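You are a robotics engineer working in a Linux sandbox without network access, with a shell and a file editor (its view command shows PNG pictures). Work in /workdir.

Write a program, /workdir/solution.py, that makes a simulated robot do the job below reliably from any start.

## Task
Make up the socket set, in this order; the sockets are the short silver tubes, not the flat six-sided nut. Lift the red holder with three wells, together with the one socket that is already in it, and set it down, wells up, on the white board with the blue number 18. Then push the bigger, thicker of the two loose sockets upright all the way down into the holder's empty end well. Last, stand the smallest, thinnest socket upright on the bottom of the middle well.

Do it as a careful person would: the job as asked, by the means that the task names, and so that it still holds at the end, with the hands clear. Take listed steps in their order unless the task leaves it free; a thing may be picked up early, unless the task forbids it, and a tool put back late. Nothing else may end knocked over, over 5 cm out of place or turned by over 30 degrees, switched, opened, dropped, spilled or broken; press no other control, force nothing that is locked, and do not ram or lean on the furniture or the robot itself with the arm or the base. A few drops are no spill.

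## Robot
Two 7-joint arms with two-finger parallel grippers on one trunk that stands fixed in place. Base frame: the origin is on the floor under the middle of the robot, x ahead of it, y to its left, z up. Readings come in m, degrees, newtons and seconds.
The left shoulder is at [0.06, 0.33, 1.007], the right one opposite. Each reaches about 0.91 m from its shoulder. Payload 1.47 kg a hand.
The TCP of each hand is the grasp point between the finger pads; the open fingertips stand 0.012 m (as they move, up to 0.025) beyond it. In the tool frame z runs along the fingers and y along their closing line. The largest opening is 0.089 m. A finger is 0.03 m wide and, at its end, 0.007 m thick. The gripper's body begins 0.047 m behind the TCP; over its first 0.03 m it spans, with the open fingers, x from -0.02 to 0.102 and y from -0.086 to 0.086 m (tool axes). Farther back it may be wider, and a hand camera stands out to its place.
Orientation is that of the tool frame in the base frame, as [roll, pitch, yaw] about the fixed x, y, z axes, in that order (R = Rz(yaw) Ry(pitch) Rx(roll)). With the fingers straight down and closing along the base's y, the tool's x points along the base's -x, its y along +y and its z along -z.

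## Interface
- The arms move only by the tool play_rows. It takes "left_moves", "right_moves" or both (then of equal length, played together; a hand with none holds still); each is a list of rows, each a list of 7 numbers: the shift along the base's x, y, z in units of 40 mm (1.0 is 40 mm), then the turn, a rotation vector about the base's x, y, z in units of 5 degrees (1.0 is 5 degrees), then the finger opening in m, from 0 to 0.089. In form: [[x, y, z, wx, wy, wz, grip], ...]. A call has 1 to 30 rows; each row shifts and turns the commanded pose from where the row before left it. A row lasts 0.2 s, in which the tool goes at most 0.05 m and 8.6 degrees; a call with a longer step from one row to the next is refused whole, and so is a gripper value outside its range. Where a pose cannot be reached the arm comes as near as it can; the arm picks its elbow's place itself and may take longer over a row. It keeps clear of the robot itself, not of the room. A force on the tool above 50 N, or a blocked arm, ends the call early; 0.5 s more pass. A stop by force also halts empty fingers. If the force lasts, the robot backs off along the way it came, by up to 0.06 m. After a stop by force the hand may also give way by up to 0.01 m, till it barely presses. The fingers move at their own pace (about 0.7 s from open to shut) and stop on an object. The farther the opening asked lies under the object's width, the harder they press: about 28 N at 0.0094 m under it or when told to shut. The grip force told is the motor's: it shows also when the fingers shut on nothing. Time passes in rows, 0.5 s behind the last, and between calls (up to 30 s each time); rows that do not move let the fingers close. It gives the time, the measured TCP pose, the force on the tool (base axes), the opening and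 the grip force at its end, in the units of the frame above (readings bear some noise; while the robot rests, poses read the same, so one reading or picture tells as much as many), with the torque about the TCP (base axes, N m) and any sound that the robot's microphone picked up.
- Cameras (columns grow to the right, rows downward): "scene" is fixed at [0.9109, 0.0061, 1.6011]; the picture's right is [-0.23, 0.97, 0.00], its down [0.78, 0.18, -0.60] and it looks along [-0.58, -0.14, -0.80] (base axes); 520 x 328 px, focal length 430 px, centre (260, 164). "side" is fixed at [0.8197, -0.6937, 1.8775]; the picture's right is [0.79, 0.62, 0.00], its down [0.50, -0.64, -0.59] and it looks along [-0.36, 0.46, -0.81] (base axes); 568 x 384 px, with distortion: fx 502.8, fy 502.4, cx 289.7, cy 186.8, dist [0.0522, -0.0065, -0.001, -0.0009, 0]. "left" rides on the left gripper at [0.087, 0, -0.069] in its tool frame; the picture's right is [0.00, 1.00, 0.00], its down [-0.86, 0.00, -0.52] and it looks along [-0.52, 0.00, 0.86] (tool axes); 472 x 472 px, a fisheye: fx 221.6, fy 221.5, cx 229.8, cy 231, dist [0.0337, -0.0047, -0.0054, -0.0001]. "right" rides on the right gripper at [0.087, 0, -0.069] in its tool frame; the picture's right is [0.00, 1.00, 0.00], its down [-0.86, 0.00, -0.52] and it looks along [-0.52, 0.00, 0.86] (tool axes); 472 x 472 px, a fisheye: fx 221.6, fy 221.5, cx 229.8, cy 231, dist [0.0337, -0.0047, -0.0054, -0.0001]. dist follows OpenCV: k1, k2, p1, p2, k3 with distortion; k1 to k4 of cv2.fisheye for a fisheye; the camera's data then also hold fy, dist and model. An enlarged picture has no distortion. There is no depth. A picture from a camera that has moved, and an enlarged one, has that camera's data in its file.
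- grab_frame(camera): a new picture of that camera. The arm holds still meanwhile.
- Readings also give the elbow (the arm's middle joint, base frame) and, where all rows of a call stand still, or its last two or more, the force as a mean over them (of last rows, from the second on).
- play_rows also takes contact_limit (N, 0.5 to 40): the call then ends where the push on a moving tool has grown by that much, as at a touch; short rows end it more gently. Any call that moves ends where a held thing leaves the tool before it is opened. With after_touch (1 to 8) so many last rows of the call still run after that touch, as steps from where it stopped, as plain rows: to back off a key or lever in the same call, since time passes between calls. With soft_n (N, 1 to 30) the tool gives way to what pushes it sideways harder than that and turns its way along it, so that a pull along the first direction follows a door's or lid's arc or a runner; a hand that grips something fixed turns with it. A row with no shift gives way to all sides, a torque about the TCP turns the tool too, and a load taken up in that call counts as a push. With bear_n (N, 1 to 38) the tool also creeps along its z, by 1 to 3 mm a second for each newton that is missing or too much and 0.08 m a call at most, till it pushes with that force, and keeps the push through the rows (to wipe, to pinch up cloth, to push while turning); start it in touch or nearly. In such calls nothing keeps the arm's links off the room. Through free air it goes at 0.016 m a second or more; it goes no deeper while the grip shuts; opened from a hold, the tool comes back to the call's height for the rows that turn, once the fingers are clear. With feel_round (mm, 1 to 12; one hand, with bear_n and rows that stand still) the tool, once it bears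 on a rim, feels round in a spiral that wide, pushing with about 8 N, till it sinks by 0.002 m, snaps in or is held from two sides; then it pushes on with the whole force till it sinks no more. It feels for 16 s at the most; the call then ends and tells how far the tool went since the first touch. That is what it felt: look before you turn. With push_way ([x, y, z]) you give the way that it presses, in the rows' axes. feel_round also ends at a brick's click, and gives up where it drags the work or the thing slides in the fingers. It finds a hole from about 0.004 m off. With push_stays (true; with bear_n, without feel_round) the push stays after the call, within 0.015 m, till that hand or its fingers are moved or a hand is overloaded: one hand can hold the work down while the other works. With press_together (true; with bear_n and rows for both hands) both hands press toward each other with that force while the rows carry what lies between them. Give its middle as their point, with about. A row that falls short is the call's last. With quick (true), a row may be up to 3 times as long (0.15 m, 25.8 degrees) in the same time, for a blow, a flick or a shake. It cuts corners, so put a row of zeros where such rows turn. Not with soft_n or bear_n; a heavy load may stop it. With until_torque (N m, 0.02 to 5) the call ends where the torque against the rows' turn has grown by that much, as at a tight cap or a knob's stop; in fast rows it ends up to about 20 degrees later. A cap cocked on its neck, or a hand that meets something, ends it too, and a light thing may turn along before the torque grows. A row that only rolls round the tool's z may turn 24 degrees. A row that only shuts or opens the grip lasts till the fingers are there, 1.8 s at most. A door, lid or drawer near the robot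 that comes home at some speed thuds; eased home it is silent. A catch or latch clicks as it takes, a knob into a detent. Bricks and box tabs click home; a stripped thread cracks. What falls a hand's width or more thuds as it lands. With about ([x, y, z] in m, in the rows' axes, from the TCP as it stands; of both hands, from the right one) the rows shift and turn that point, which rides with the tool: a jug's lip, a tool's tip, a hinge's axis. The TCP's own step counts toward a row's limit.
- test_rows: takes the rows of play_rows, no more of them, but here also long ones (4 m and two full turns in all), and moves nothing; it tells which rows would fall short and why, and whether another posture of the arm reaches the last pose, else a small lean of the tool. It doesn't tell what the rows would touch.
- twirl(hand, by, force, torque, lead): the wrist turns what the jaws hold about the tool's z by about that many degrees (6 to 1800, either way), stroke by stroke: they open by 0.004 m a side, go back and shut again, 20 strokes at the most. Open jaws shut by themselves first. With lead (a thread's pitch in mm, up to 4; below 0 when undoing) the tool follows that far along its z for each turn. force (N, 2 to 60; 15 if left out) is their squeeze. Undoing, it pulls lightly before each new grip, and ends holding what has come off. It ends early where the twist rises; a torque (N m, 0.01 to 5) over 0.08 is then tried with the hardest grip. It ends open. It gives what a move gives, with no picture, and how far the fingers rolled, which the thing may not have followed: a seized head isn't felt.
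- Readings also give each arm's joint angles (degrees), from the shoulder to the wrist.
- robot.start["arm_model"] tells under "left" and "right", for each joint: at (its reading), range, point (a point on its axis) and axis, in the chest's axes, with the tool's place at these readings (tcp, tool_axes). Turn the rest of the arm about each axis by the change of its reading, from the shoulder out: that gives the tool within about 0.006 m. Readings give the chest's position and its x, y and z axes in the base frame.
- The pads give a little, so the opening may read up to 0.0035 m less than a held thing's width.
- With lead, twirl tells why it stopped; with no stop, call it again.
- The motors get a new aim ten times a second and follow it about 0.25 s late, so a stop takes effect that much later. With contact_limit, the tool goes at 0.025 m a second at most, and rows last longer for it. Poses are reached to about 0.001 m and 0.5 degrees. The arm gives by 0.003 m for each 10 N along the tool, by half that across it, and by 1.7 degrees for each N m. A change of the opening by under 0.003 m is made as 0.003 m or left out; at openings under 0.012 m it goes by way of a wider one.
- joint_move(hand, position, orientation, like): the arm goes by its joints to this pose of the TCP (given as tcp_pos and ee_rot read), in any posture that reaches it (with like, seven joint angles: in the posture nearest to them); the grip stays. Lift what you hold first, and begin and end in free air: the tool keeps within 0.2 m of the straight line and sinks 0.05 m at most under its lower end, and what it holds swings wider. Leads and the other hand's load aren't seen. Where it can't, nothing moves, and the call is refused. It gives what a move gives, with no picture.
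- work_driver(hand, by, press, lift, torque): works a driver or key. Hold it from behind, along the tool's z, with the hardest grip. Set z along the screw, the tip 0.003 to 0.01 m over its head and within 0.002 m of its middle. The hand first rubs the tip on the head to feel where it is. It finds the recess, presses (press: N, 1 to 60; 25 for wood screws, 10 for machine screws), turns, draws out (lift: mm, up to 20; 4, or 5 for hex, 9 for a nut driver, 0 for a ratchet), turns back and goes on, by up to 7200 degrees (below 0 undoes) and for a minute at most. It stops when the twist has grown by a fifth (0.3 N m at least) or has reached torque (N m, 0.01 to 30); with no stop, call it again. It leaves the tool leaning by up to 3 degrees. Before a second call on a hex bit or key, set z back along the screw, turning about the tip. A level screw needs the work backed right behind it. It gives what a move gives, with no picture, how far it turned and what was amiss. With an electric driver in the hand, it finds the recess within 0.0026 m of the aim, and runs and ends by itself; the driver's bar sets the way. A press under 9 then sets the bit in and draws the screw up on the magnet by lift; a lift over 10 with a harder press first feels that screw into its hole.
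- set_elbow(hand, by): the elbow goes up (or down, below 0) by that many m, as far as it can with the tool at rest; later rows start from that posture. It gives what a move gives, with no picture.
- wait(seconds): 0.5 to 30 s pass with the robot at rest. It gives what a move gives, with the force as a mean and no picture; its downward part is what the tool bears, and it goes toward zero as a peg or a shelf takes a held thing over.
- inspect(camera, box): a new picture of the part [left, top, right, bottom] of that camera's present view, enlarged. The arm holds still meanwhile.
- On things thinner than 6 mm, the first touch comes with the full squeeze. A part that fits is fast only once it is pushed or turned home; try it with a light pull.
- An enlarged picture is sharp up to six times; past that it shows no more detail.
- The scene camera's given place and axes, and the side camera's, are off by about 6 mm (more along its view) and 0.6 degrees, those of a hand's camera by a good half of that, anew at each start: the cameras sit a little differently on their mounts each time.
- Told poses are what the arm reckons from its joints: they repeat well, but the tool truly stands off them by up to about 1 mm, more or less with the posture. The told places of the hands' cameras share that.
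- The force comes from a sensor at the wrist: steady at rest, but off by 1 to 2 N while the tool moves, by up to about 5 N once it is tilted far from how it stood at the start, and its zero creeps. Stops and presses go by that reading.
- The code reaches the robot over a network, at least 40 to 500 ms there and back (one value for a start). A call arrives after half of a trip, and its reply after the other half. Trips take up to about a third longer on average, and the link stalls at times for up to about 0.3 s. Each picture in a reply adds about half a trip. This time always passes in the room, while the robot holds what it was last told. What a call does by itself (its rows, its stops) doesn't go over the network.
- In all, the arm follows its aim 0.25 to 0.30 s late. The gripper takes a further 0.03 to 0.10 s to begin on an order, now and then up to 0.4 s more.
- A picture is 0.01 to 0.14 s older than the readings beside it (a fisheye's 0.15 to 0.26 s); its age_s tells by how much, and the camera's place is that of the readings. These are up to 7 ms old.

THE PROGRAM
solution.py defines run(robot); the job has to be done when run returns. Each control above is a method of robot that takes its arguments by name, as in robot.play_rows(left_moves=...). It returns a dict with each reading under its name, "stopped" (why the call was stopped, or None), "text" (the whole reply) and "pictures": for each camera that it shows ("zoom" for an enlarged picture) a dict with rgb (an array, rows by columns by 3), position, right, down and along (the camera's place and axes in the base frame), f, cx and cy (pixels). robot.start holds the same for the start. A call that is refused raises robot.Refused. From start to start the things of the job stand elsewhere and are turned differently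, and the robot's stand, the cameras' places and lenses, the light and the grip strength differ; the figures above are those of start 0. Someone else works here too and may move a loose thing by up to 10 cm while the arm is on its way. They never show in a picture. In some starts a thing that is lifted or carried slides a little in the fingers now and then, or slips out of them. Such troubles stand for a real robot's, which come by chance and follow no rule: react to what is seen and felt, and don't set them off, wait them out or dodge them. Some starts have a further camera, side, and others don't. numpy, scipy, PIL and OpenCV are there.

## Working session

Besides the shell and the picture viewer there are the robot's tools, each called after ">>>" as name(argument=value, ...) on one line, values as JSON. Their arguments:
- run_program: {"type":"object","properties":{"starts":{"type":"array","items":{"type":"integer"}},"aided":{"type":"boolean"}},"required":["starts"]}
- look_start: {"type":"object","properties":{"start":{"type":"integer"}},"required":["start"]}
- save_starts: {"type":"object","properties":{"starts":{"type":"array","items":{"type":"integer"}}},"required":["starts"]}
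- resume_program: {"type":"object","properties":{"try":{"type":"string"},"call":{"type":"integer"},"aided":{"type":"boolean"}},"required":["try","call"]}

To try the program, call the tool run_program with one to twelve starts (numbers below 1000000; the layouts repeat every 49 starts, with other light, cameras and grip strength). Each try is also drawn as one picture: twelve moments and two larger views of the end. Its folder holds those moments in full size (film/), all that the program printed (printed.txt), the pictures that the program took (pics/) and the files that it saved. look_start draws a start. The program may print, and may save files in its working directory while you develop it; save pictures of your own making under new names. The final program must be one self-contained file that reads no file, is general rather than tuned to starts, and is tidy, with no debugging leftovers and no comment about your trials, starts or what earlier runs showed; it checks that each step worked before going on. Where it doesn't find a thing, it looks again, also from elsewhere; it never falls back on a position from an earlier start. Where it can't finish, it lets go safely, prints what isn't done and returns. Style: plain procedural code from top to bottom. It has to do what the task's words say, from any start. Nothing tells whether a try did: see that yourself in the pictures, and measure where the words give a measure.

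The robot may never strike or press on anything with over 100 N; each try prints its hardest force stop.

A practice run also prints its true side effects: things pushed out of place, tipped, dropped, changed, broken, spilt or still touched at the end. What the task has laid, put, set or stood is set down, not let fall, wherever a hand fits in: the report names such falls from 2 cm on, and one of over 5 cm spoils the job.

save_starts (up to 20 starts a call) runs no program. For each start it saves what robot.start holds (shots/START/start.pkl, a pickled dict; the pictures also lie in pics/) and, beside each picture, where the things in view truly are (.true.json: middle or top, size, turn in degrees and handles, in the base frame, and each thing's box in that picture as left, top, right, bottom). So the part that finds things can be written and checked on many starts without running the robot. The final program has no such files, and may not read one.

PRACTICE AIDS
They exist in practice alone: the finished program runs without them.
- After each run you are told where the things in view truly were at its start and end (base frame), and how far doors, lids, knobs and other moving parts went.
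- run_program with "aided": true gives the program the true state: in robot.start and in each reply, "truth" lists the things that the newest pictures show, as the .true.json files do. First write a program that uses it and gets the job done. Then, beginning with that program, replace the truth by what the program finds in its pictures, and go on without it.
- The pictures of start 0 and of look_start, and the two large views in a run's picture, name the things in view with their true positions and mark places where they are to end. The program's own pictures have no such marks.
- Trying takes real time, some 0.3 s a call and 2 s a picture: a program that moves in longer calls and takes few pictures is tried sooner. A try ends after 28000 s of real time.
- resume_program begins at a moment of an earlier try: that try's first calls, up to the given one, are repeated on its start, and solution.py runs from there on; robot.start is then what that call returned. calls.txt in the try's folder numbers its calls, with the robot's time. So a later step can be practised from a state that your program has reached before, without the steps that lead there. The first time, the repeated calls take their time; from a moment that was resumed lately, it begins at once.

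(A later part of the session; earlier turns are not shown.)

View /workdir/dev/m1.png

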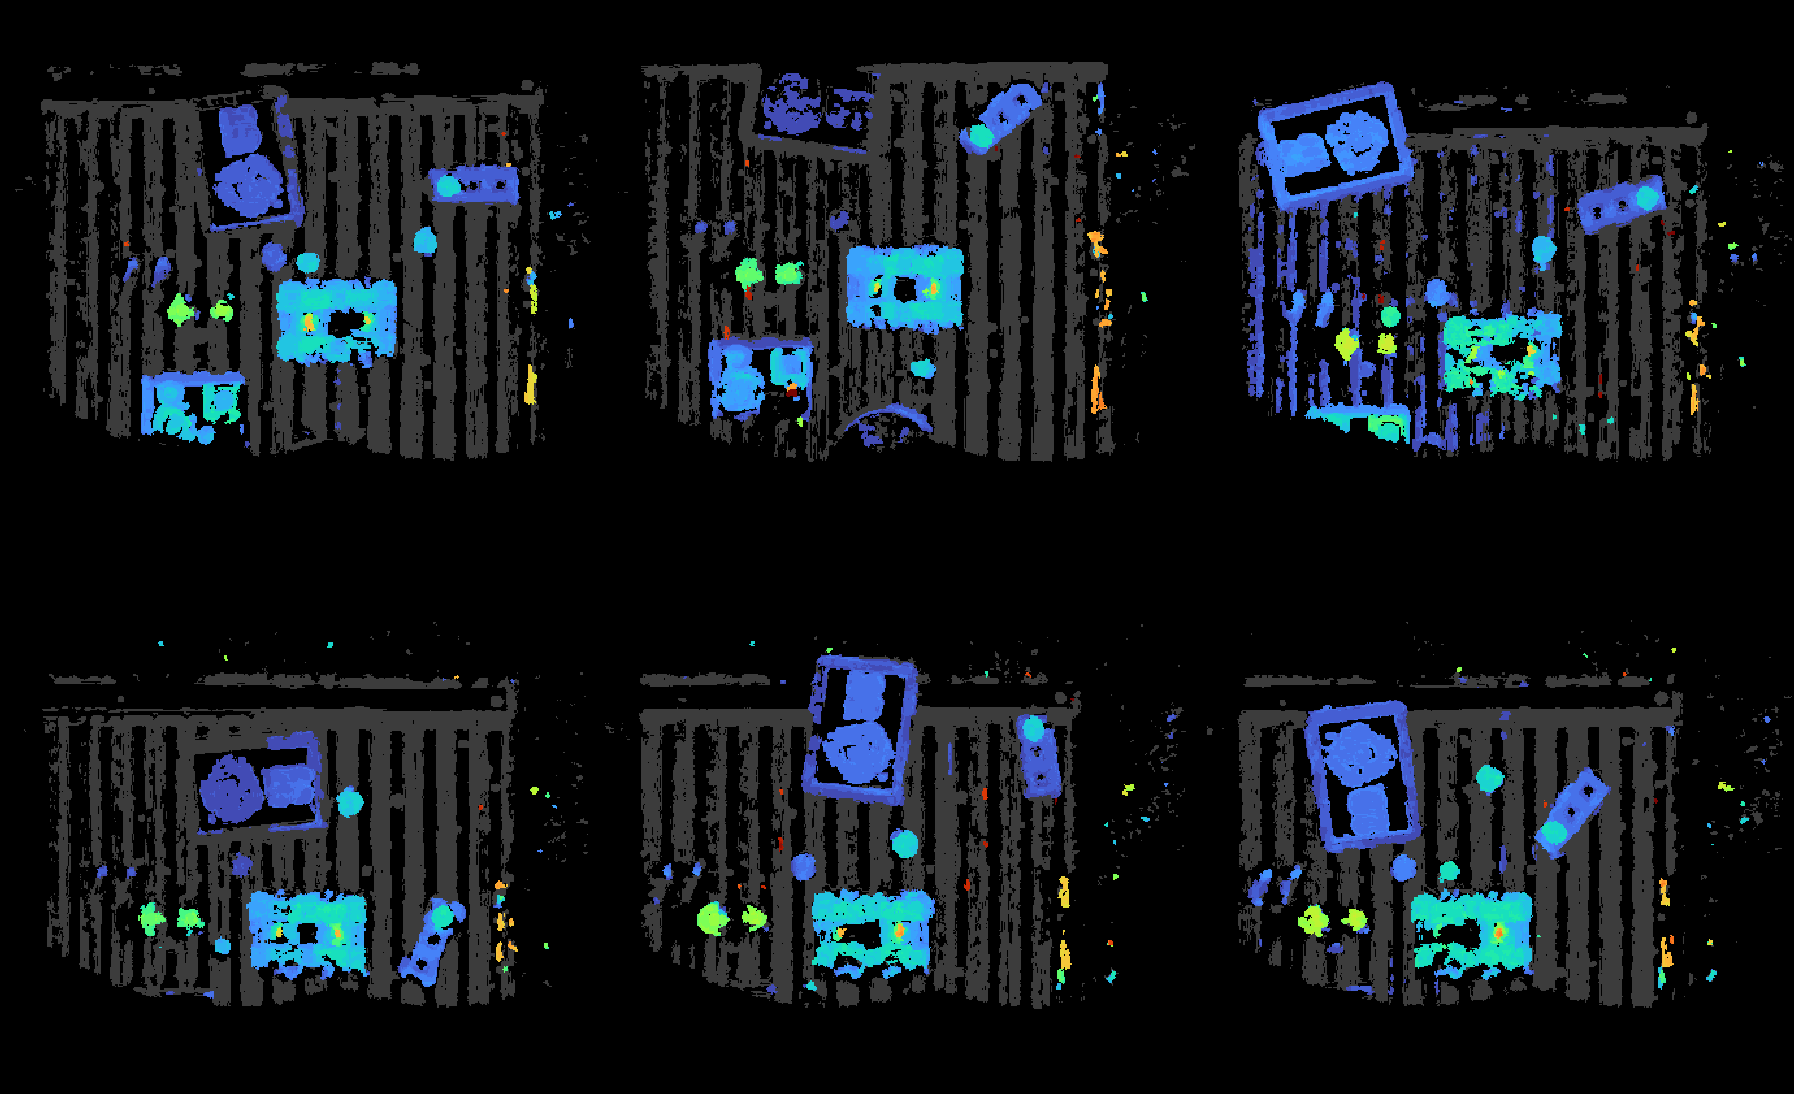

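```bash
cd /workdir && wc -l dev/*.py && sed -n 1,420p dev/core.py
```

```text
   48 dev/ba.py
   51 dev/collect1.py
   44 dev/collect2.py
   63 dev/collect3.py
 1063 dev/core.py
   37 dev/head.py
   35 dev/lib.py
   13 dev/mont.py
   39 dev/rings.py
   61 dev/shim.py
   11 dev/show.py
   15 dev/summ.py
   43 dev/sweep.py
   55 dev/sweep2.py
   25 dev/t1.py
   10 dev/tile.py
 1613 total
"""Make up the socket set: holder onto the board, big socket into its end well, small one into the middle.

A tool pose is [x, y, z, heading, tilt]: the jaws close level, heading is the compass direction of
the hand camera from the TCP, and tilt swings the fingertips that way for more reach.
A thing's place is [x, y, z of its underside, yaw]. Lengths are in metres, angles in degrees.
"""
from types import SimpleNamespace

import cv2
import numpy as np
from scipy.ndimage import gaussian_filter1d, map_coordinates
from scipy.optimize import least_squares
from scipy.spatial import cKDTree
from scipy.spatial.transform import Rotation

# The bench and the parts
BENCH = 0.78
BLOCK = {"holder": (0.12, 0.04, 0.016), "board": (0.2, 0.14, 0.012)}
WELL = {"seated": -0.04, "small": 0.0, "big": 0.04}     # along the holder, from its middle
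WELL_FLOOR = 0.003
SOCKET_HEIGHT = 0.034
RING = {"seated": (0.0085, 0.0135), "big": (0.0089, 0.0139), "small": (0.0053, 0.0095)}
WIDTH = {"holder": 0.04, "big": 0.026, "small": 0.018}
NUMBER_OFFSET = 0.052                                   # the blue digits, along the board

# The robot
SHOULDER = {"left": np.array([0.06, 0.33, 1.007]), "right": np.array([0.06, -0.33, 1.007])}
SIDE = {"left": 1, "right": -1}
CAMERA_PLACE = np.array([0.087, 0.0, -0.069])
CAMERA_AXES = np.array([[0, 1, 0], [-0.856, 0, -0.517], [-0.517, 0, 0.856]]).T
OPEN = 0.089
TRAVEL_Z = 0.93
WORK_CENTRE, WORK_HALF = np.array([0.62, -0.08]), (0.42, 0.5)
UP = np.array([0.0, 0.0, 1.0])


# ---------------------------------------------------------------- geometry

def wrap(angle):
    return (angle + 180) % 360 - 180


def along(angle):
    return np.array([np.cos(np.radians(angle)), np.sin(np.radians(angle)), 0.0])


def bearing(hand, point):
    return np.degrees(np.arctan2(point[1] - SHOULDER[hand][1], point[0] - SHOULDER[hand][0]))


def distance(a, b):
    return float(np.hypot(a[0] - b[0], a[1] - b[1]))


def make_pose(hand, point, heading, tilt=0.0):
    """A tool pose whose heading is counted from the middle of the wrist's range."""
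    outward = bearing(hand, point)
    return np.array([*point[:3], outward + wrap(heading - outward), tilt])


def raised(pose, by):
    return pose + [0, 0, by, 0, 0]


def axes(pose):
    return Rotation.from_euler("ZY", [pose[3], -pose[4]], degrees=True).as_matrix() * [1, -1, -1]


def fingertip(opening):
    """How far the fingertips stand beyond the TCP; the fingers swing on 55 mm links."""
    return np.sqrt(0.055 ** 2 - (0.0355 - (OPEN - opening) / 2) ** 2) - 0.03


def stretch(hand, pose):
    """Distance from shoulder to wrist at this pose."""
    way = axes(pose)[:, 2]
    arm = pose[:3] - SHOULDER[hand]
    across = arm - (arm @ way) * way
    return np.linalg.norm(arm - 0.247 * way - 0.076 * across / np.linalg.norm(across))


def reachable(hand, pose):
    twist = abs(pose[3] - bearing(hand, pose))
    high = raised(pose, max(0.0, TRAVEL_Z - pose[2]))
    return twist <= 140 - pose[4] and all(0.24 < stretch(hand, p) < 0.642 for p in (pose, high))


def well_place(holder, name):
    return np.array([*(holder[:3] + WELL[name] * along(holder[3]) + WELL_FLOOR * UP), 0.0])


def on_block(name, place, point, margin=0.0):
    """Whether points lie over the footprint of the holder or the board, grown by the margin."""
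    offset = np.asarray(point)[..., :2] - place[:2]
    return ((abs(offset @ along(place[3])[:2]) < BLOCK[name][0] / 2 + margin)
            & (abs(offset @ along(place[3] + 90)[:2]) < BLOCK[name][1] / 2 + margin))


def top_points(name, place):
    """Points that cover a thing's top."""
    if name in BLOCK:
        length, width, height = BLOCK[name]
        u, v = np.meshgrid(np.linspace(-length / 2, length / 2, 21), np.linspace(-width / 2, width / 2, 11))
        return place[:3] + height * UP + np.outer(u, along(place[3])) + np.outer(v, along(place[3] + 90))
    return place[:3] + SOCKET_HEIGHT * UP + RING[name][1] * np.array([along(a) for a in range(0, 360, 20)])


# ---------------------------------------------------------------- motion

def tool_frame(s, hand):
    turn = Rotation.from_euler("xyz", s.now[hand + "_ee_rot"], degrees=True).as_matrix()
    return np.array(s.now[hand + "_tcp_pos"]), turn


def tool_pose(s, hand):
    point, turn = tool_frame(s, hand)
    rough = bearing(hand, point) + SIDE[hand] * s.now[hand + "_joint angles"][6]
    heading = np.degrees(np.arctan2(turn[0, 1], -turn[1, 1]))
    return np.array([*point, rough + wrap(heading - rough), np.degrees(np.arctan2(turn[2, 0], -turn[2, 2]))])


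def play(s, hand, rows, **options):
    s.now = s.robot.play_rows(**{hand + "_moves": rows}, **options)
    return s.now["stopped"]


def still(s, hand, count):
    return [[0.0] * 6 + [s.grip[hand]]] * count


def rows_through(s, hand, poses):
    point, turn = tool_frame(s, hand)
    rows = []
    for pose in poses:
        spin = Rotation.from_matrix(axes(pose) @ turn.T).as_rotvec(degrees=True)
        rows.append([*((pose[:3] - point) / 0.04).tolist(), *(spin / 5).tolist(), s.grip[hand]])
        point, turn = pose[:3], axes(pose)
    return rows


def holding(s, hand):
    return s.grip[hand] == 0 and s.now[hand + "_gripper_width"] > 0.008


def move(s, hand, goal, within=0.004):
    """Go straight to a pose through free air, easing in and out."""
    loaded = holding(s, hand)
    for _ in range(3):
        start = tool_pose(s, hand)
        way = goal - start
        count = 1.5 * max(np.linalg.norm(way[:3]) / (0.03 if loaded else 0.045), abs(way[3:]).sum() / 7.5, 1)
        legs = int(np.ceil(count / 27))
        t = np.linspace(0, 1, int(np.ceil(count / legs)) + 1)[1:]
        for leg in range(legs):
            poses = start + np.outer((leg + t * t * (3 - 2 * t)) / legs, way)
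            stopped = play(s, hand, rows_through(s, hand, poses) + still(s, hand, 2))
            if stopped or (loaded and not holding(s, hand)):
                raise RuntimeError(stopped or "the part left the fingers")
        miss = goal - tool_pose(s, hand)
        if np.linalg.norm(miss[:3]) < within and abs(miss[3:]).max() < 2:
            return
    if np.linalg.norm(miss[:3]) > 0.004 or abs(miss[3:]).max() > 3:
        raise RuntimeError(f"the {hand} hand does not get to its pose")


def feel_down(s, hand, depth, force, step=0.001):
    """Go down by that depth at most; true if the force was met on the way."""
    count = int(np.ceil(depth / step))
    for done in range(0, count, 28):
        rows = [[0, 0, -depth / count / 0.04, 0, 0, 0, s.grip[hand]]] * min(28, count - done)
        if play(s, hand, rows + still(s, hand, 2), contact_limit=force):
            return True
    return False


def set_grip(s, hand, opening):
    s.grip[hand] = float(opening)
    play(s, hand, still(s, hand, 3))


def rise(s, hand):
    """Go up to the travel height, drawing the arm in where it would be too stretched."""
    pose = tool_pose(s, hand)
    if pose[2] < TRAVEL_Z - 0.005:
        pose[2] = TRAVEL_Z
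        while stretch(hand, pose) > 0.645:
            pose[:3] -= 0.003 * along(bearing(hand, pose))
        move(s, hand, pose)


def gate_pose(hand):
    return make_pose(hand, [0.46, 0.25 * SIDE[hand], 1.1], 0)


def park(s, hand):
    if hand not in s.parked:
        rise(s, hand)
        move(s, hand, gate_pose(hand))
        move(s, hand, make_pose(hand, [0.36, 0.57 * SIDE[hand], 1.15], 35 * SIDE[hand]))
        s.parked.add(hand)


def use(s, hand):
    """Give this hand the bench to itself."""
    park(s, "left" if hand == "right" else "right")
    s.hand = hand
    if hand in s.parked:
        s.parked.remove(hand)
        move(s, hand, gate_pose(hand))


def travel(s, hand, goal):
    """Take an empty hand over the clutter and down to a pose."""
    use(s, hand)
    rise(s, hand)
    if goal[2] < TRAVEL_Z - 0.005:
        move(s, hand, raised(goal, TRAVEL_Z - goal[2]))
    move(s, hand, goal)


# ---------------------------------------------------------------- pictures

def project(pic, points):
    offset = np.asarray(points) - pic["position"]
    x, y, z = offset @ pic["right"], offset @ pic["down"], offset @ pic["along"]
    k = pic.get("dist")
    if pic.get("model") == "fisheye":
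        radius = np.hypot(x, y) + 1e-9
        angle = np.arctan2(radius, z)
        scale = angle * np.polyval([*k[::-1], 1], angle ** 2) / radius
    else:
        scale = 1 / np.maximum(z, 1e-3)
        if k is not None:
            scale = scale * (1 + k[0] * np.minimum((x * x + y * y) * scale ** 2, 1))
    return np.stack([pic["cx"] + pic["f"] * x * scale, pic["cy"] + pic.get("fy", pic["f"]) * y * scale], -1)


def mounted(pic, mount):
    """A hand camera's picture, placed by the tool's pose and the mount's error (mm, degrees)."""
    point, turn = pic["tool"]
    view = turn @ CAMERA_AXES @ Rotation.from_rotvec(mount[3:], degrees=True).as_matrix()
    return dict(pic, position=point + turn @ (CAMERA_PLACE + mount[:3] / 1000),
                right=view[:, 0], down=view[:, 1], along=view[:, 2])


def photo(s, camera, centre=None, radius=0.0):
    """A new picture, enlarged to what lies within the radius of a point if one is given."""
    lens = s.robot.start["pictures"][camera]
    rig = {"camera": camera}
    if camera in SIDE:
        rig["tool"] = tool_frame(s, camera)
        lens = mounted(dict(lens, **rig), s.mount[camera])
    if centre is None:
        pic = s.robot.grab_frame(camera=camera)["pictures"][camera]
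    else:
        rim = project(lens, centre[:3] + radius * np.array([along(a) for a in range(0, 360, 30)]))
        size = lens["rgb"].shape[1::-1]
        low = np.clip(rim.min(0), 0, np.subtract(size, 60))
        high = np.clip(rim.max(0), low + 59, size)
        pic = s.robot.inspect(camera=camera, box=[int(v) for v in (*low, *high)])["pictures"]["zoom"]
    pic = dict(pic, **rig)
    return mounted(pic, s.mount[camera]) if camera in SIDE else pic


def brightness(rgb):
    return np.log(rgb.mean(2) + 15.0)


def redness(rgb):
    rgb = rgb.astype(np.float32)
    return np.clip((rgb[..., 0] - rgb[..., 1:].max(2)) / (rgb[..., 0] + 12), 0, 0.55) / 0.55


def blueness(rgb):
    rgb = rgb.astype(np.float32)
    return np.clip((rgb[..., 2] - rgb[..., 0]) / (rgb[..., 2] + 20) * 3 - 0.4, 0, 1)


def sample(pic, image, points):
    pixels = project(pic, points)
    return map_coordinates(image, [pixels[..., 1], pixels[..., 0]], order=1, mode="nearest")


def level_grid(centre, half, step, z):
    x, y = np.meshgrid(centre[0] + np.arange(-half[0], half[0], step),
                       centre[1] + np.arange(-half[1], half[1], step), indexing="ij")
    return np.stack([x, y, np.full_like(x, z)], -1)


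def plan_view(pic, grid):
    """The picture laid on a level grid, and how well it shows each cell (0 to 1)."""
    pixels = project(pic, grid).astype(np.float32)
    image = cv2.remap(pic["rgb"], pixels[..., 0], pixels[..., 1], cv2.INTER_CUBIC).astype(np.float32)
    rays = grid - pic["position"]
    rays /= np.linalg.norm(rays, axis=-1, keepdims=True)
    weight = np.clip((-rays[..., 2] - 0.45) / 0.4, 0, 1) ** 2
    weight *= ((pixels > 2) & (pixels < np.subtract(pic["rgb"].shape[1::-1], 3))).all(-1)
    if "tool" in pic:
        ahead = rays @ pic["along"]
        slope = rays @ pic["down"] / np.maximum(ahead, 1e-3)
        weight *= (ahead > 0.53) * np.select([slope < 0.12, slope < 0.7], [1, 0.1])   # fingers and body
    return image, weight


def mosaic(pics, grid, feature):
    """The weighted mean of a feature over several pictures' plan views."""
    total, weights = 0.0, 0.0
    for pic in pics:
        image, weight = plan_view(pic, grid)
        total, weights = total + weight * feature(image.clip(0)), weights + weight
    return (total / (weights + (0.3 if len(pics) > 1 else 0.005))).astype(np.float32)


# ---------------------------------------------------------------- finding things from afar

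def correlate(image, kernel):
    return cv2.filter2D(image.astype(np.float32), -1, kernel.astype(np.float32))


def ring_score(image, name):
    """For a plan view in 1 mm cells: how much each cell looks like the middle of a socket's top."""
    gx, gy = np.gradient(cv2.GaussianBlur(brightness(image), (0, 0), 0.7))
    edge = (gx + 1j * gy) / (np.hypot(gx, gy) + 0.025)
    cells = np.arange(-18, 19) * 0.001
    spot = cells[:, None] + 1j * cells
    score = 1.0
    for order, radius in enumerate(RING[name], 1):      # the bore is darker; the outside may be either
        band = np.exp(-0.5 * ((abs(spot) - radius) / 0.0006) ** 2)
        kernel = band / band.sum() * np.exp(1j * order * np.angle(spot))
        field = abs(edge) * np.exp(1j * order * np.angle(edge))
        score = score * (correlate(field.real, kernel.real) + correlate(field.imag, kernel.imag)).clip(0)
    return cv2.dilate(np.sqrt(score), np.ones((4, 4)))


def spot_rings(pics, name, centre, half, base):
    """Likely places of an upright socket as (score, place), the best first."""
    grid = level_grid(centre, half, 0.001, base + SOCKET_HEIGHT)
    score = cv2.GaussianBlur(mosaic(pics, grid, lambda image: ring_score(image, name)), (0, 0), 1.5)
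    peaks = np.argwhere((score == cv2.dilate(score, np.ones((25, 25)))) & (score > 0.25))
    found = [(float(score[i, j]), np.array([*grid[i, j, :2], base, 0.0])) for i, j in peaks]
    return sorted(found, key=lambda entry: -entry[0])


def spot_block(pics, name, centre, half, base):
    """The likeliest place of the holder or the board as (score, place)."""
    length, width, height = BLOCK[name]
    grid = level_grid(centre, half, 0.002, base + height)
    if name == "holder":
        colour = mosaic(pics, grid, redness)
    else:
        colour = mosaic(pics, grid, blueness)
        slopes = [mosaic(pics, grid, lambda image: np.tanh(6 * np.gradient(
            cv2.GaussianBlur(brightness(image), (0, 0), 1.2), axis=axis))) for axis in (0, 1)]
    cells = np.arange(-68, 69) * 0.002
    best = (0.0, None)
    for yaw in range(0, 180 if name == "holder" else 360, 4):
        c, n = along(yaw)[:2]
        u, v = cells[:, None] * c + cells * n, cells * c - cells[:, None] * n
        outside = np.maximum(abs(u) - length / 2, abs(v) - width / 2)
        if name == "holder":
            body, surround = outside < 0, (outside > 0.003) & (outside < 0.012)
            score = correlate(colour, body / body.sum() - 1.5 * surround / surround.sum())
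        else:
            body = (abs(u - NUMBER_OFFSET) < 0.03) & (abs(v) < 0.021)
            surround = (outside < 0) & ~((abs(u - NUMBER_OFFSET) < 0.038) & (abs(v) < 0.03))
            score = correlate(colour, body / body.sum() - 4 * surround / surround.sum()).clip(-1, 0.4)
            edge = np.exp(-0.5 * (outside / 0.002) ** 2)
            for slope, outward in zip(slopes, np.gradient(outside / 0.002)):
                score -= 1.5 * correlate(slope, edge * outward / edge.sum())
        i, j = np.unravel_index(score.argmax(), score.shape)
        if score[i, j] > best[0]:
            best = (float(score[i, j]), np.array([*grid[i, j, :2], base, yaw]))
    return best


def relief(pics):
    """Stereo over one hand's survey: points that stand above the bench, and points on it."""
    step, half = 0.00175, 0.28
    heights = BENCH + np.arange(-0.021, 0.16, 0.0035)
    mix = np.array([[0.58, 0.58, 0.58], [1.8, -1.8, 0], [0.9, 0.9, -1.8]], np.float32)   # stresses colour
    views = []
    for pic in pics:
        grid = level_grid(pic["position"], (half, half), step, BENCH)
        image, weight = plan_view(pic, grid)
        seen = weight > 0.11
        image = cv2.transform(image * float(128 / np.median(image[seen])), mix)
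        detail = cv2.GaussianBlur(image, (0, 0), 0.5) - cv2.GaussianBlur(image, (0, 0), 2.5)
        views.append((pic["position"], grid, detail * seen[..., None]))

    def agreement(a, b):
        return cv2.blur(cv2.transform(a * b, np.ones((1, 3), np.float32)), (5, 5))

    clouds = []
    for eye, grid, detail in views:
        others = sorted(views, key=lambda view: np.linalg.norm(view[0] - eye))[1:5]
        energy = agreement(detail, detail) + 45
        match = []
        for z in heights:
            scores = []
            for other, _, other_detail in others:
                spread = (other[2] - BENCH) / (other[2] - z)
                scale = spread * (eye[2] - z) / (eye[2] - BENCH)
                shift = ((eye - other)[:2] * spread + half * (1 - scale)) / step
                moved = cv2.warpAffine(other_detail, np.array([[scale, 0, shift[1]], [0, scale, shift[0]]]),
                                       detail.shape[:2], flags=cv2.INTER_LINEAR | cv2.WARP_INVERSE_MAP)
                scores.append(2 * agreement(detail, moved) / (energy + agreement(moved, moved)))
            match.append(np.sort(scores, 0)[-2:].mean(0))
        match = np.array(match)
        z = heights[match.argmax(0)]
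        rival = np.where(abs(heights[:, None, None] - z) > 0.0125, match, -1).max(0)
        sure = (match.max(0) > 0.5) & (match.max(0) > rival + 0.1)
        clouds.append(eye + (grid[sure] - eye) * ((eye[2] - z[sure]) / (eye[2] - BENCH))[:, None])
    points = np.vstack(clouds)
    level = points[abs(points[:, 2] - BENCH) < 0.005]
    points = points[points[:, 2] > BENCH + 0.008]
    votes = sum(np.isfinite(cKDTree(cloud).query(points, distance_upper_bound=0.004)[0]) for cloud in clouds)
    points = points[votes >= 3]
    company = cKDTree(points).query(points, k=30)[0][:, -1]
    return points[company < 0.007], level
```

```bash
cd /workdir && sed -n 420,760p dev/core.py
```

```text
# ---------------------------------------------------------------- measuring things from close by

def edge_offsets(pic, image, points, normals, span, signed):
    """Along each normal: where the image falls most steeply (or changes, if unsigned), and how steeply."""
    steps = np.linspace(-span, span, 33)
    profile = sample(pic, image, points[:, None] + normals[:, None] * steps[:, None])
    fall = -gaussian_filter1d(profile, 2, axis=1, order=1) / (steps[1] - steps[0]) / 1000
    fall = np.where(np.reshape(signed, (-1, 1)), fall, abs(fall))
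    index = fall.argmax(1)
    return steps[index], fall.max(1) * ((index > 0) & (index < 32))


def fit_ring(pic, name, top, reach=0.012, hinge=None):
    """Fit a socket's top face near a point: its middle, its axis and the share of its edges that was seen.

    With a hinge, the socket is in the fingers and may have slid or swung about that axis.
    """
    image = cv2.GaussianBlur(brightness(pic["rgb"]), (0, 0), 0.8)
    inner, outer = RING[name]
    circle = np.array([along(a) for a in np.arange(0, 360, 7.5)])
    spots = level_grid(top, (reach, reach), 0.001, top[2]).reshape(-1, 1, 3)
    best = -np.inf
    for swing in ([0] if hinge is None else range(-30, 31, 6)):
        turn = Rotation.from_rotvec(swing * (UP if hinge is None else hinge), degrees=True)
        bore, face, beyond = (sample(pic, image, spots + radius * turn.apply(circle[::2]))
                              for radius in (inner - 0.0012, (inner + outer) / 2, outer + 0.0012))
        score = (np.tanh(8 * (face - bore)) + np.tanh(8 * abs(face - beyond))).mean(1) - 4 * face.std(1)
        if score.max() > best:
            best, centre, lean = score.max(), spots[score.argmax(), 0], turn.as_rotvec(degrees=True)[:2]
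    radii = np.repeat([inner, outer], len(circle))
    sure = np.array([4.0, 1.0, 1.0] if hinge is None else [0.15, 0.1, 0.1])     # of height and lean
    guess = np.array([*(centre * 1000), *lean])

    def frame(x):
        return x[:3] / 1000, Rotation.from_rotvec([x[3], x[4], 0], degrees=True)

    def errors(x):
        middle, turn = frame(x)
        axis = turn.apply(UP)
        hits = pic["position"] + rays * ((middle - pic["position"]) @ axis / (rays @ axis))[:, None]
        off = (np.linalg.norm(hits - middle, axis=1) - radii) * 1000
        return np.concatenate([off * weight, 0.1 * sure * [x[2] - top[2] * 1000, x[3], x[4]]])

    for span in (0.002, 0.0015, 0.001):
        centre, turn = frame(guess)
        spokes = turn.apply(np.vstack([circle, circle]))
        normals = spokes * np.where(radii == inner, -1, 1)[:, None]
        offsets, steep = edge_offsets(pic, image, centre + spokes * radii[:, None], normals, span, radii == inner)
        rays = centre + spokes * radii[:, None] + normals * offsets[:, None] - pic["position"]
        weight = np.clip(steep / 0.1, 0, 1)
        guess = least_squares(errors, guess, loss="cauchy", f_scale=0.25).x
    centre, turn = frame(guess)
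    good = (steep > 0.04) & (abs(errors(guess)[:-3]) < 0.45 * weight)
    return centre, turn.apply(UP), min(good[:len(circle)].mean(), good[len(circle):].mean())


def silhouette(pic, name, place):
    """Points on the outline that the camera sees of a block, their outward normals and their sides."""
    length, width, height = BLOCK[name]
    points, normals, sides = [], [], []
    for side, (out, span) in enumerate([(length, width), (width, length)] * 2):
        normal = along(place[3] + 90 * side)
        middle = place[:3] + normal * out / 2
        if (pic["position"] - middle) @ normal < 0:
            middle = middle + height * UP
        for t in np.linspace(-0.43, 0.43, 16 + 16 * (side % 2)):
            points.append(middle + t * span * along(place[3] + 90 * side + 90))
            normals.append(normal)
            sides.append(side)
    return np.array(points), np.array(normals), np.array(sides)


def fit_block(pic, name, place):
    """Fit the holder's or the board's outline near a place: the place, and the share of edge that was seen."""
    red = name == "holder"
    image = cv2.GaussianBlur(redness(pic["rgb"]) if red else brightness(pic["rgb"]), (0, 0), 1.0)
    shifts = level_grid([0, 0], (0.0161, 0.0161), 0.002, 0.0).reshape(-1, 1, 3)
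    best = -np.inf
    for turn in range(-10, 11, 2):
        points, normals, _ = silhouette(pic, name, place + [0, 0, 0, turn])
        fall = sample(pic, image, points + shifts - 0.002 * normals) \
            - sample(pic, image, points + shifts + 0.002 * normals)
        score = (fall if red else np.tanh(5 * fall).clip(-0.2)).mean(1)
        if score.max() > best:
            best, found = score.max(), place + [*shifts[score.argmax(), 0], turn]
    slack, least = (0.8, 0.15) if red else (2.0, 0.03)
    for span in (0.004, 0.003, 0.003):
        points, normals, sides = silhouette(pic, name, found)
        offsets, steep = edge_offsets(pic, image, points, normals, span, red)
        lever = np.cross(points - found[:3], normals)[:, 2] * np.radians(1000)
        effect = np.column_stack([normals[:, :2], lever])
        change = least_squares(lambda x: np.append((effect @ x - offsets * 1000) * (steep > least), 0.05 * x),
                               np.zeros(3), loss="cauchy", f_scale=slack / 2).x
        found = found + [change[0] / 1000, change[1] / 1000, 0, change[2]]
    good = (steep > least) & (abs(effect @ change - offsets * 1000) < slack)
    shares = [good[sides == side].mean() for side in range(4)]
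    return found, min(shares[0] + shares[2], shares[1] + shares[3]) / 2


def measure(pic, name, place):
    """The exact place of a thing that stands about there, or None if the picture does not show it."""
    if name in BLOCK:
        found, seen = fit_block(pic, name, place)
        return found if seen > 0.22 else None
    top, _, seen = fit_ring(pic, name, place[:3] + SOCKET_HEIGHT * UP)
    return np.array([*top[:2], place[2], 0.0]) if seen > 0.55 else None


def close_photo(s, hand, name, place):
    if name == "board":
        return photo(s, hand)
    if name == "holder":
        return photo(s, hand, place[:3] + 0.02 * UP, 0.078)
    return photo(s, hand, place[:3] + SOCKET_HEIGHT * UP, 0.034)


# ---------------------------------------------------------------- the survey

def scan_lane(s, hand, middle):
    """Pictures from a zigzag of places over one half of the bench."""
    use(s, hand)
    set_grip(s, hand, OPEN)
    rise(s, hand)
    pics = []
    for index, x in enumerate(np.linspace(0.34, 0.78, 8)):
        point = [x, middle + 0.03 * (-1) ** index, 0.97]
        move(s, hand, make_pose(hand, point, 0, max(0.0, (x - 0.6) * 135)))
        pics.append(photo(s, hand))
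    return pics


def calibrate(s, hand, pics):
    """Find how the hand's camera sits on its mount by viewing one socket from several sides."""
    marks = spot_rings(pics, "big", WORK_CENTRE, WORK_HALF, BENCH + 0.0015)[:2]
    for _, mark in sorted(marks, key=lambda entry: abs(distance(entry[1], SHOULDER[hand]) - 0.52)):
        outward = bearing(hand, mark)
        foot = mark[:3] - max(0.0, distance(mark, SHOULDER[hand]) - 0.62) * along(outward)
        views = []
        for twist, back in ((-115, 0.0), (0, 0.09), (0, -0.05), (115, 0.0)):
            point = [*(foot - back * along(outward))[:2], TRAVEL_Z]
            travel(s, hand, make_pose(hand, point, outward + twist))
            pic = close_photo(s, hand, "big", mark)
            fits = [(fit_ring(pic, name, np.array([*mark[:2], base + SOCKET_HEIGHT]), 0.016), base)
                    for name, base in (("big", BENCH), ("seated", BENCH + WELL_FLOOR))]
            top, _, seen = max(fits, key=lambda fit: fit[0][2])[0]
            if seen < 0.5:
                break
            views.append((pic, project(pic, top)))
        else:
            holder = s.place["holder"]
            inside = holder is not None and on_block("holder", holder, mark, 0.005)
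            height = BENCH + SOCKET_HEIGHT + WELL_FLOOR * inside

            def errors(x):
                top = [x[6] / 1000, x[7] / 1000, height]
                off = [(project(mounted(pic, x[:6]), top) - pixel) / pic["f"] / 0.0015 for pic, pixel in views]
                return np.concatenate([*off, x[:3] / 2.5, x[3:6] / 0.25])

            result = least_squares(errors, [0] * 6 + [*(mark[:2] * 1000)])
            if abs(result.fun[:-6]).max() < 4:
                s.mount[hand] = result.x[:6]
                s.calibrated.add(hand)
                return


def choose_socket(s, name, candidates, cloud=None):
    """The best candidate that is not in the holder, stands as high as a socket and has not failed a close look."""
    rated = []
    for score, place in candidates:
        taken = [s.place[other] for other in ("big", "small") if other != name and s.place[other] is not None]
        holder = s.place["holder"]
        if any(distance(place, other) < 0.015 for other in taken) or \
                (holder is not None and on_block("holder", holder, place)):
            continue
        if cloud is not None:
            gap = np.hypot(*(cloud[:, :2] - place[:2]).T)
            level = abs(cloud[:, 2] - place[2] - SOCKET_HEIGHT) < 0.007
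            score -= 0.3 * ((level & (gap < 0.012)).sum() < 20)
            score -= 0.15 * ((level & (gap > 0.02) & (gap < 0.026)).sum() > 60)
        rated.append((score - 0.12 * sum(distance(place, dud) < 0.012 for dud in s.duds[name]), place))
    score, place = max(rated, key=lambda entry: entry[0], default=(0.0, None))
    return place if score > 0.3 else None


def locate(s, name, pics, centre, half, cloud=None):
    """Search a stretch of the bench for a thing in these pictures; its rough place or None."""
    board = s.place["board"]
    bases = [BENCH] + [BENCH + BLOCK["board"][2]] * (name != "board" and board is not None)

    def stands(place):
        return name == "board" or board is None or on_block("board", board, place) == (place[2] > BENCH)

    if name not in BLOCK:
        found = [entry for base in bases for entry in spot_rings(pics, name, centre, half, base)]
        return choose_socket(s, name, [entry for entry in found if stands(entry[1])], cloud)
    found = [spot_block(pics, name, centre, half, base) for base in bases]
    found = [entry for entry in found if entry[0] > 0.4 and stands(entry[1])]
    place = max(found, key=lambda entry: entry[0], default=(0.0, None))[1]
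    if name == "holder" and place is not None:
        ends = [spot_rings(pics, "seated", place[:3] + way * along(place[3]), (0.024, 0.024), place[2] + WELL_FLOOR)
                for way in (WELL["seated"], WELL["big"])]
        first, second = (end[0][0] if end else 0.0 for end in ends)
        if "big" in s.inside:
            place[3] += 180 * (abs(wrap(place[3] - s.holder_yaw)) > 90)
        elif second > first:
            place[3] += 180
    return place


def survey(s):
    """Look over the whole bench with both hands: where the parts are and what stands around them."""
    lanes = {}
    for hand, middle in (("left", 0.13), ("right", -0.17)):
        lanes[hand] = scan_lane(s, hand, middle + 0.02 * (s.surveys % 3 - 1) * (s.surveys > 0))
        if hand not in s.calibrated:
            pics = sum(lanes.values(), [])
            s.place["holder"] = locate(s, "holder", pics, WORK_CENTRE, WORK_HALF)
            calibrate(s, hand, pics)
            lanes[hand] = [mounted(pic, s.mount[hand]) for pic in lanes[hand]]
    s.surveys += 1
    pics = sum(lanes.values(), [])
    cloud, level = (np.vstack(part) for part in zip(*(relief(lane) for lane in lanes.values())))
    s.place = dict.fromkeys(s.place)
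    for name in ("board", "holder", "big", "small"):
        if name not in s.inside:
            s.place[name] = locate(s, name, pics, WORK_CENTRE, WORK_HALF, cloud)
    for name, place in s.place.items():
        if place is None:
            continue
        if name in BLOCK:
            own = on_block(name, place, cloud, 0.012) & (cloud[:, 2] < place[2] + (0.05 if name == "holder" else 0.022))
        else:
            own = np.hypot(*(cloud[:, :2] - place[:2]).T) < RING[name][1] + 0.009
        cloud = cloud[~own]
    s.clutter = np.unique(np.round(cloud / 0.004), axis=0) * 0.004
    s.bench = cKDTree(level[:, :2])


def look_again(s, hand, name, near):
    """A thing is not where it was: search around that place with this hand and the fixed cameras."""
    s.place[name] = None
    s.duds[name].append(near)
    for camera in (hand, "scene", "side"):
        if camera in s.robot.start["pictures"]:
            pic = photo(s, camera) if camera in SIDE else photo(s, camera, near, 0.24 if name == "board" else 0.16)
            half = 0.26 if name == "board" else 0.19
            s.place[name] = locate(s, name, [pic], near, (half, half))
            if s.place[name] is not None:
                return


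def check(s, hand, name):
    """Measure a thing from where the hand is; if it is gone, search for it and say false."""
    place = s.place[name]
    s.pic = close_photo(s, hand, name, place)
    found = measure(s.pic, name, place)
    if found is None:
        look_again(s, hand, name, place)
        return False
    s.place[name] = found
    return True


# ---------------------------------------------------------------- planning

def obstacles(s, without):
    """Points that fill the clutter and the parts, those named left out."""
    parts = [s.clutter] + [top_points(name, place) for name, place in s.place.items()
                           if place is not None and name not in without and name not in s.inside]
    if s.place["holder"] is not None and "sockets" not in without:
        parts += [top_points(name, well_place(s.place["holder"], name)) for name in s.inside]
    tops = np.vstack(parts)
    points = np.vstack([tops - drop * UP for drop in np.arange(0, 0.1, 0.01)])
    return np.unique(np.round(points[points[:, 2] > BENCH + 0.003] / 0.003), axis=0) * 0.003


def clearance(pose, opening, points):
    """The least gap between the hand and the points."""
    points = points[np.hypot(*(points[:, :2] - pose[:2]).T) < 0.13 + 0.003 * abs(pose[4])]
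    tip, y = fingertip(opening), opening / 2
    boxes = np.array([[-0.015, 0.015, y + 0.008, tip - 0.018, tip],            # x from, to; y to; z from, to
                      [-0.016, 0.016, y + 0.015, tip - 0.04, tip - 0.018],
                      [-0.016, 0.016, y + 0.042, tip - 0.075, tip - 0.04],
                      [-0.025, 0.025, 0.075, -0.077, -0.047],
                      [0.0, 0.105, 0.018, -0.11, -0.047],
                      [-0.06, 0.045, 0.06, -0.3, -0.077]])[:, :, None]
    x, y, z = ((points - pose[:3]) @ axes(pose)).T
    gaps = np.stack([np.maximum(boxes[:, 0] - x, x - boxes[:, 1]), abs(y) - boxes[:, 2],
                     np.maximum(boxes[:, 3] - z, z - boxes[:, 4])]).clip(0)
    return np.sqrt((gaps ** 2).sum(0)).min(initial=0.1)


def grasp_pose(hand, name, place, heading, tilt, deep=False):
    """The tool pose that holds a thing standing at this place. Unless deep, a socket's foot stays free."""
    corner = 0.003 if name == "holder" else 0.008 if deep else 0.0165
    pose = make_pose(hand, place, heading, tilt)
    tip = place[:3] + (corner + 0.015 * np.sin(np.radians(tilt))) * UP
    if name == "holder":
        tip -= 0.008 * along(place[3])
    return make_pose(hand, tip - fingertip(WIDTH[name]) * axes(pose)[:, 2], heading, tilt)


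def spread(name):
    return WIDTH[name] + (0.024 if name == "holder" else 0.018)


def rate(hand, pose, opening, points):
    """The cost of working at a pose, from the room around the hand and the strain on the arm."""
    if not reachable(hand, pose):
        return np.inf
    gap = clearance(pose, opening, points)
    return (np.inf if gap < 0.001 else 400 * max(0.0, 0.012 - gap) + 40 * max(0.0, 0.025 - gap)
            + abs(pose[3] - bearing(hand, pose)) / 300 + 20 * max(0.0, stretch(hand, pose) - 0.625))


def goal_place(s, name, yaw=0.0):
    if name == "holder":
        return np.array([*s.place["board"][:2], BENCH + BLOCK["board"][2], yaw])
    return well_place(s.place["holder"], name)


def plan_goal(s, hand, name, tilt, skew):
    """The best way to put a thing where it belongs, as (cost, heading, place); skew is its yaw in the hand."""
    if tilt > (30 if name == "holder" else 15):
        return np.inf, None, None
    points = obstacles(s, ("board", "holder", "sockets") if name == "holder" else ("board", "holder", name))
    first = 0 if name == "holder" else s.place["holder"][3]
    choices = []
    for heading in first + np.arange(0, 360, 15):
        place = goal_place(s, name, heading + skew)
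        cost = rate(hand, grasp_pose(hand, name, place, heading, tilt), WIDTH[name] + 0.012, points)
        if name != "holder":                            # jaws across the holder, camera over its longer part
            cost += abs(np.sin(np.radians(heading - first))) + 0.4 * (name == "big") * np.cos(np.radians(heading - first))
        choices.append((cost, heading, place))
    return min(choices, key=lambda choice: choice[0])


def plan_rest(s, hand, name, tilt, skew, start):
    """The best free spot on the bench from which the right hand can take a thing on, fingers straight down."""
```

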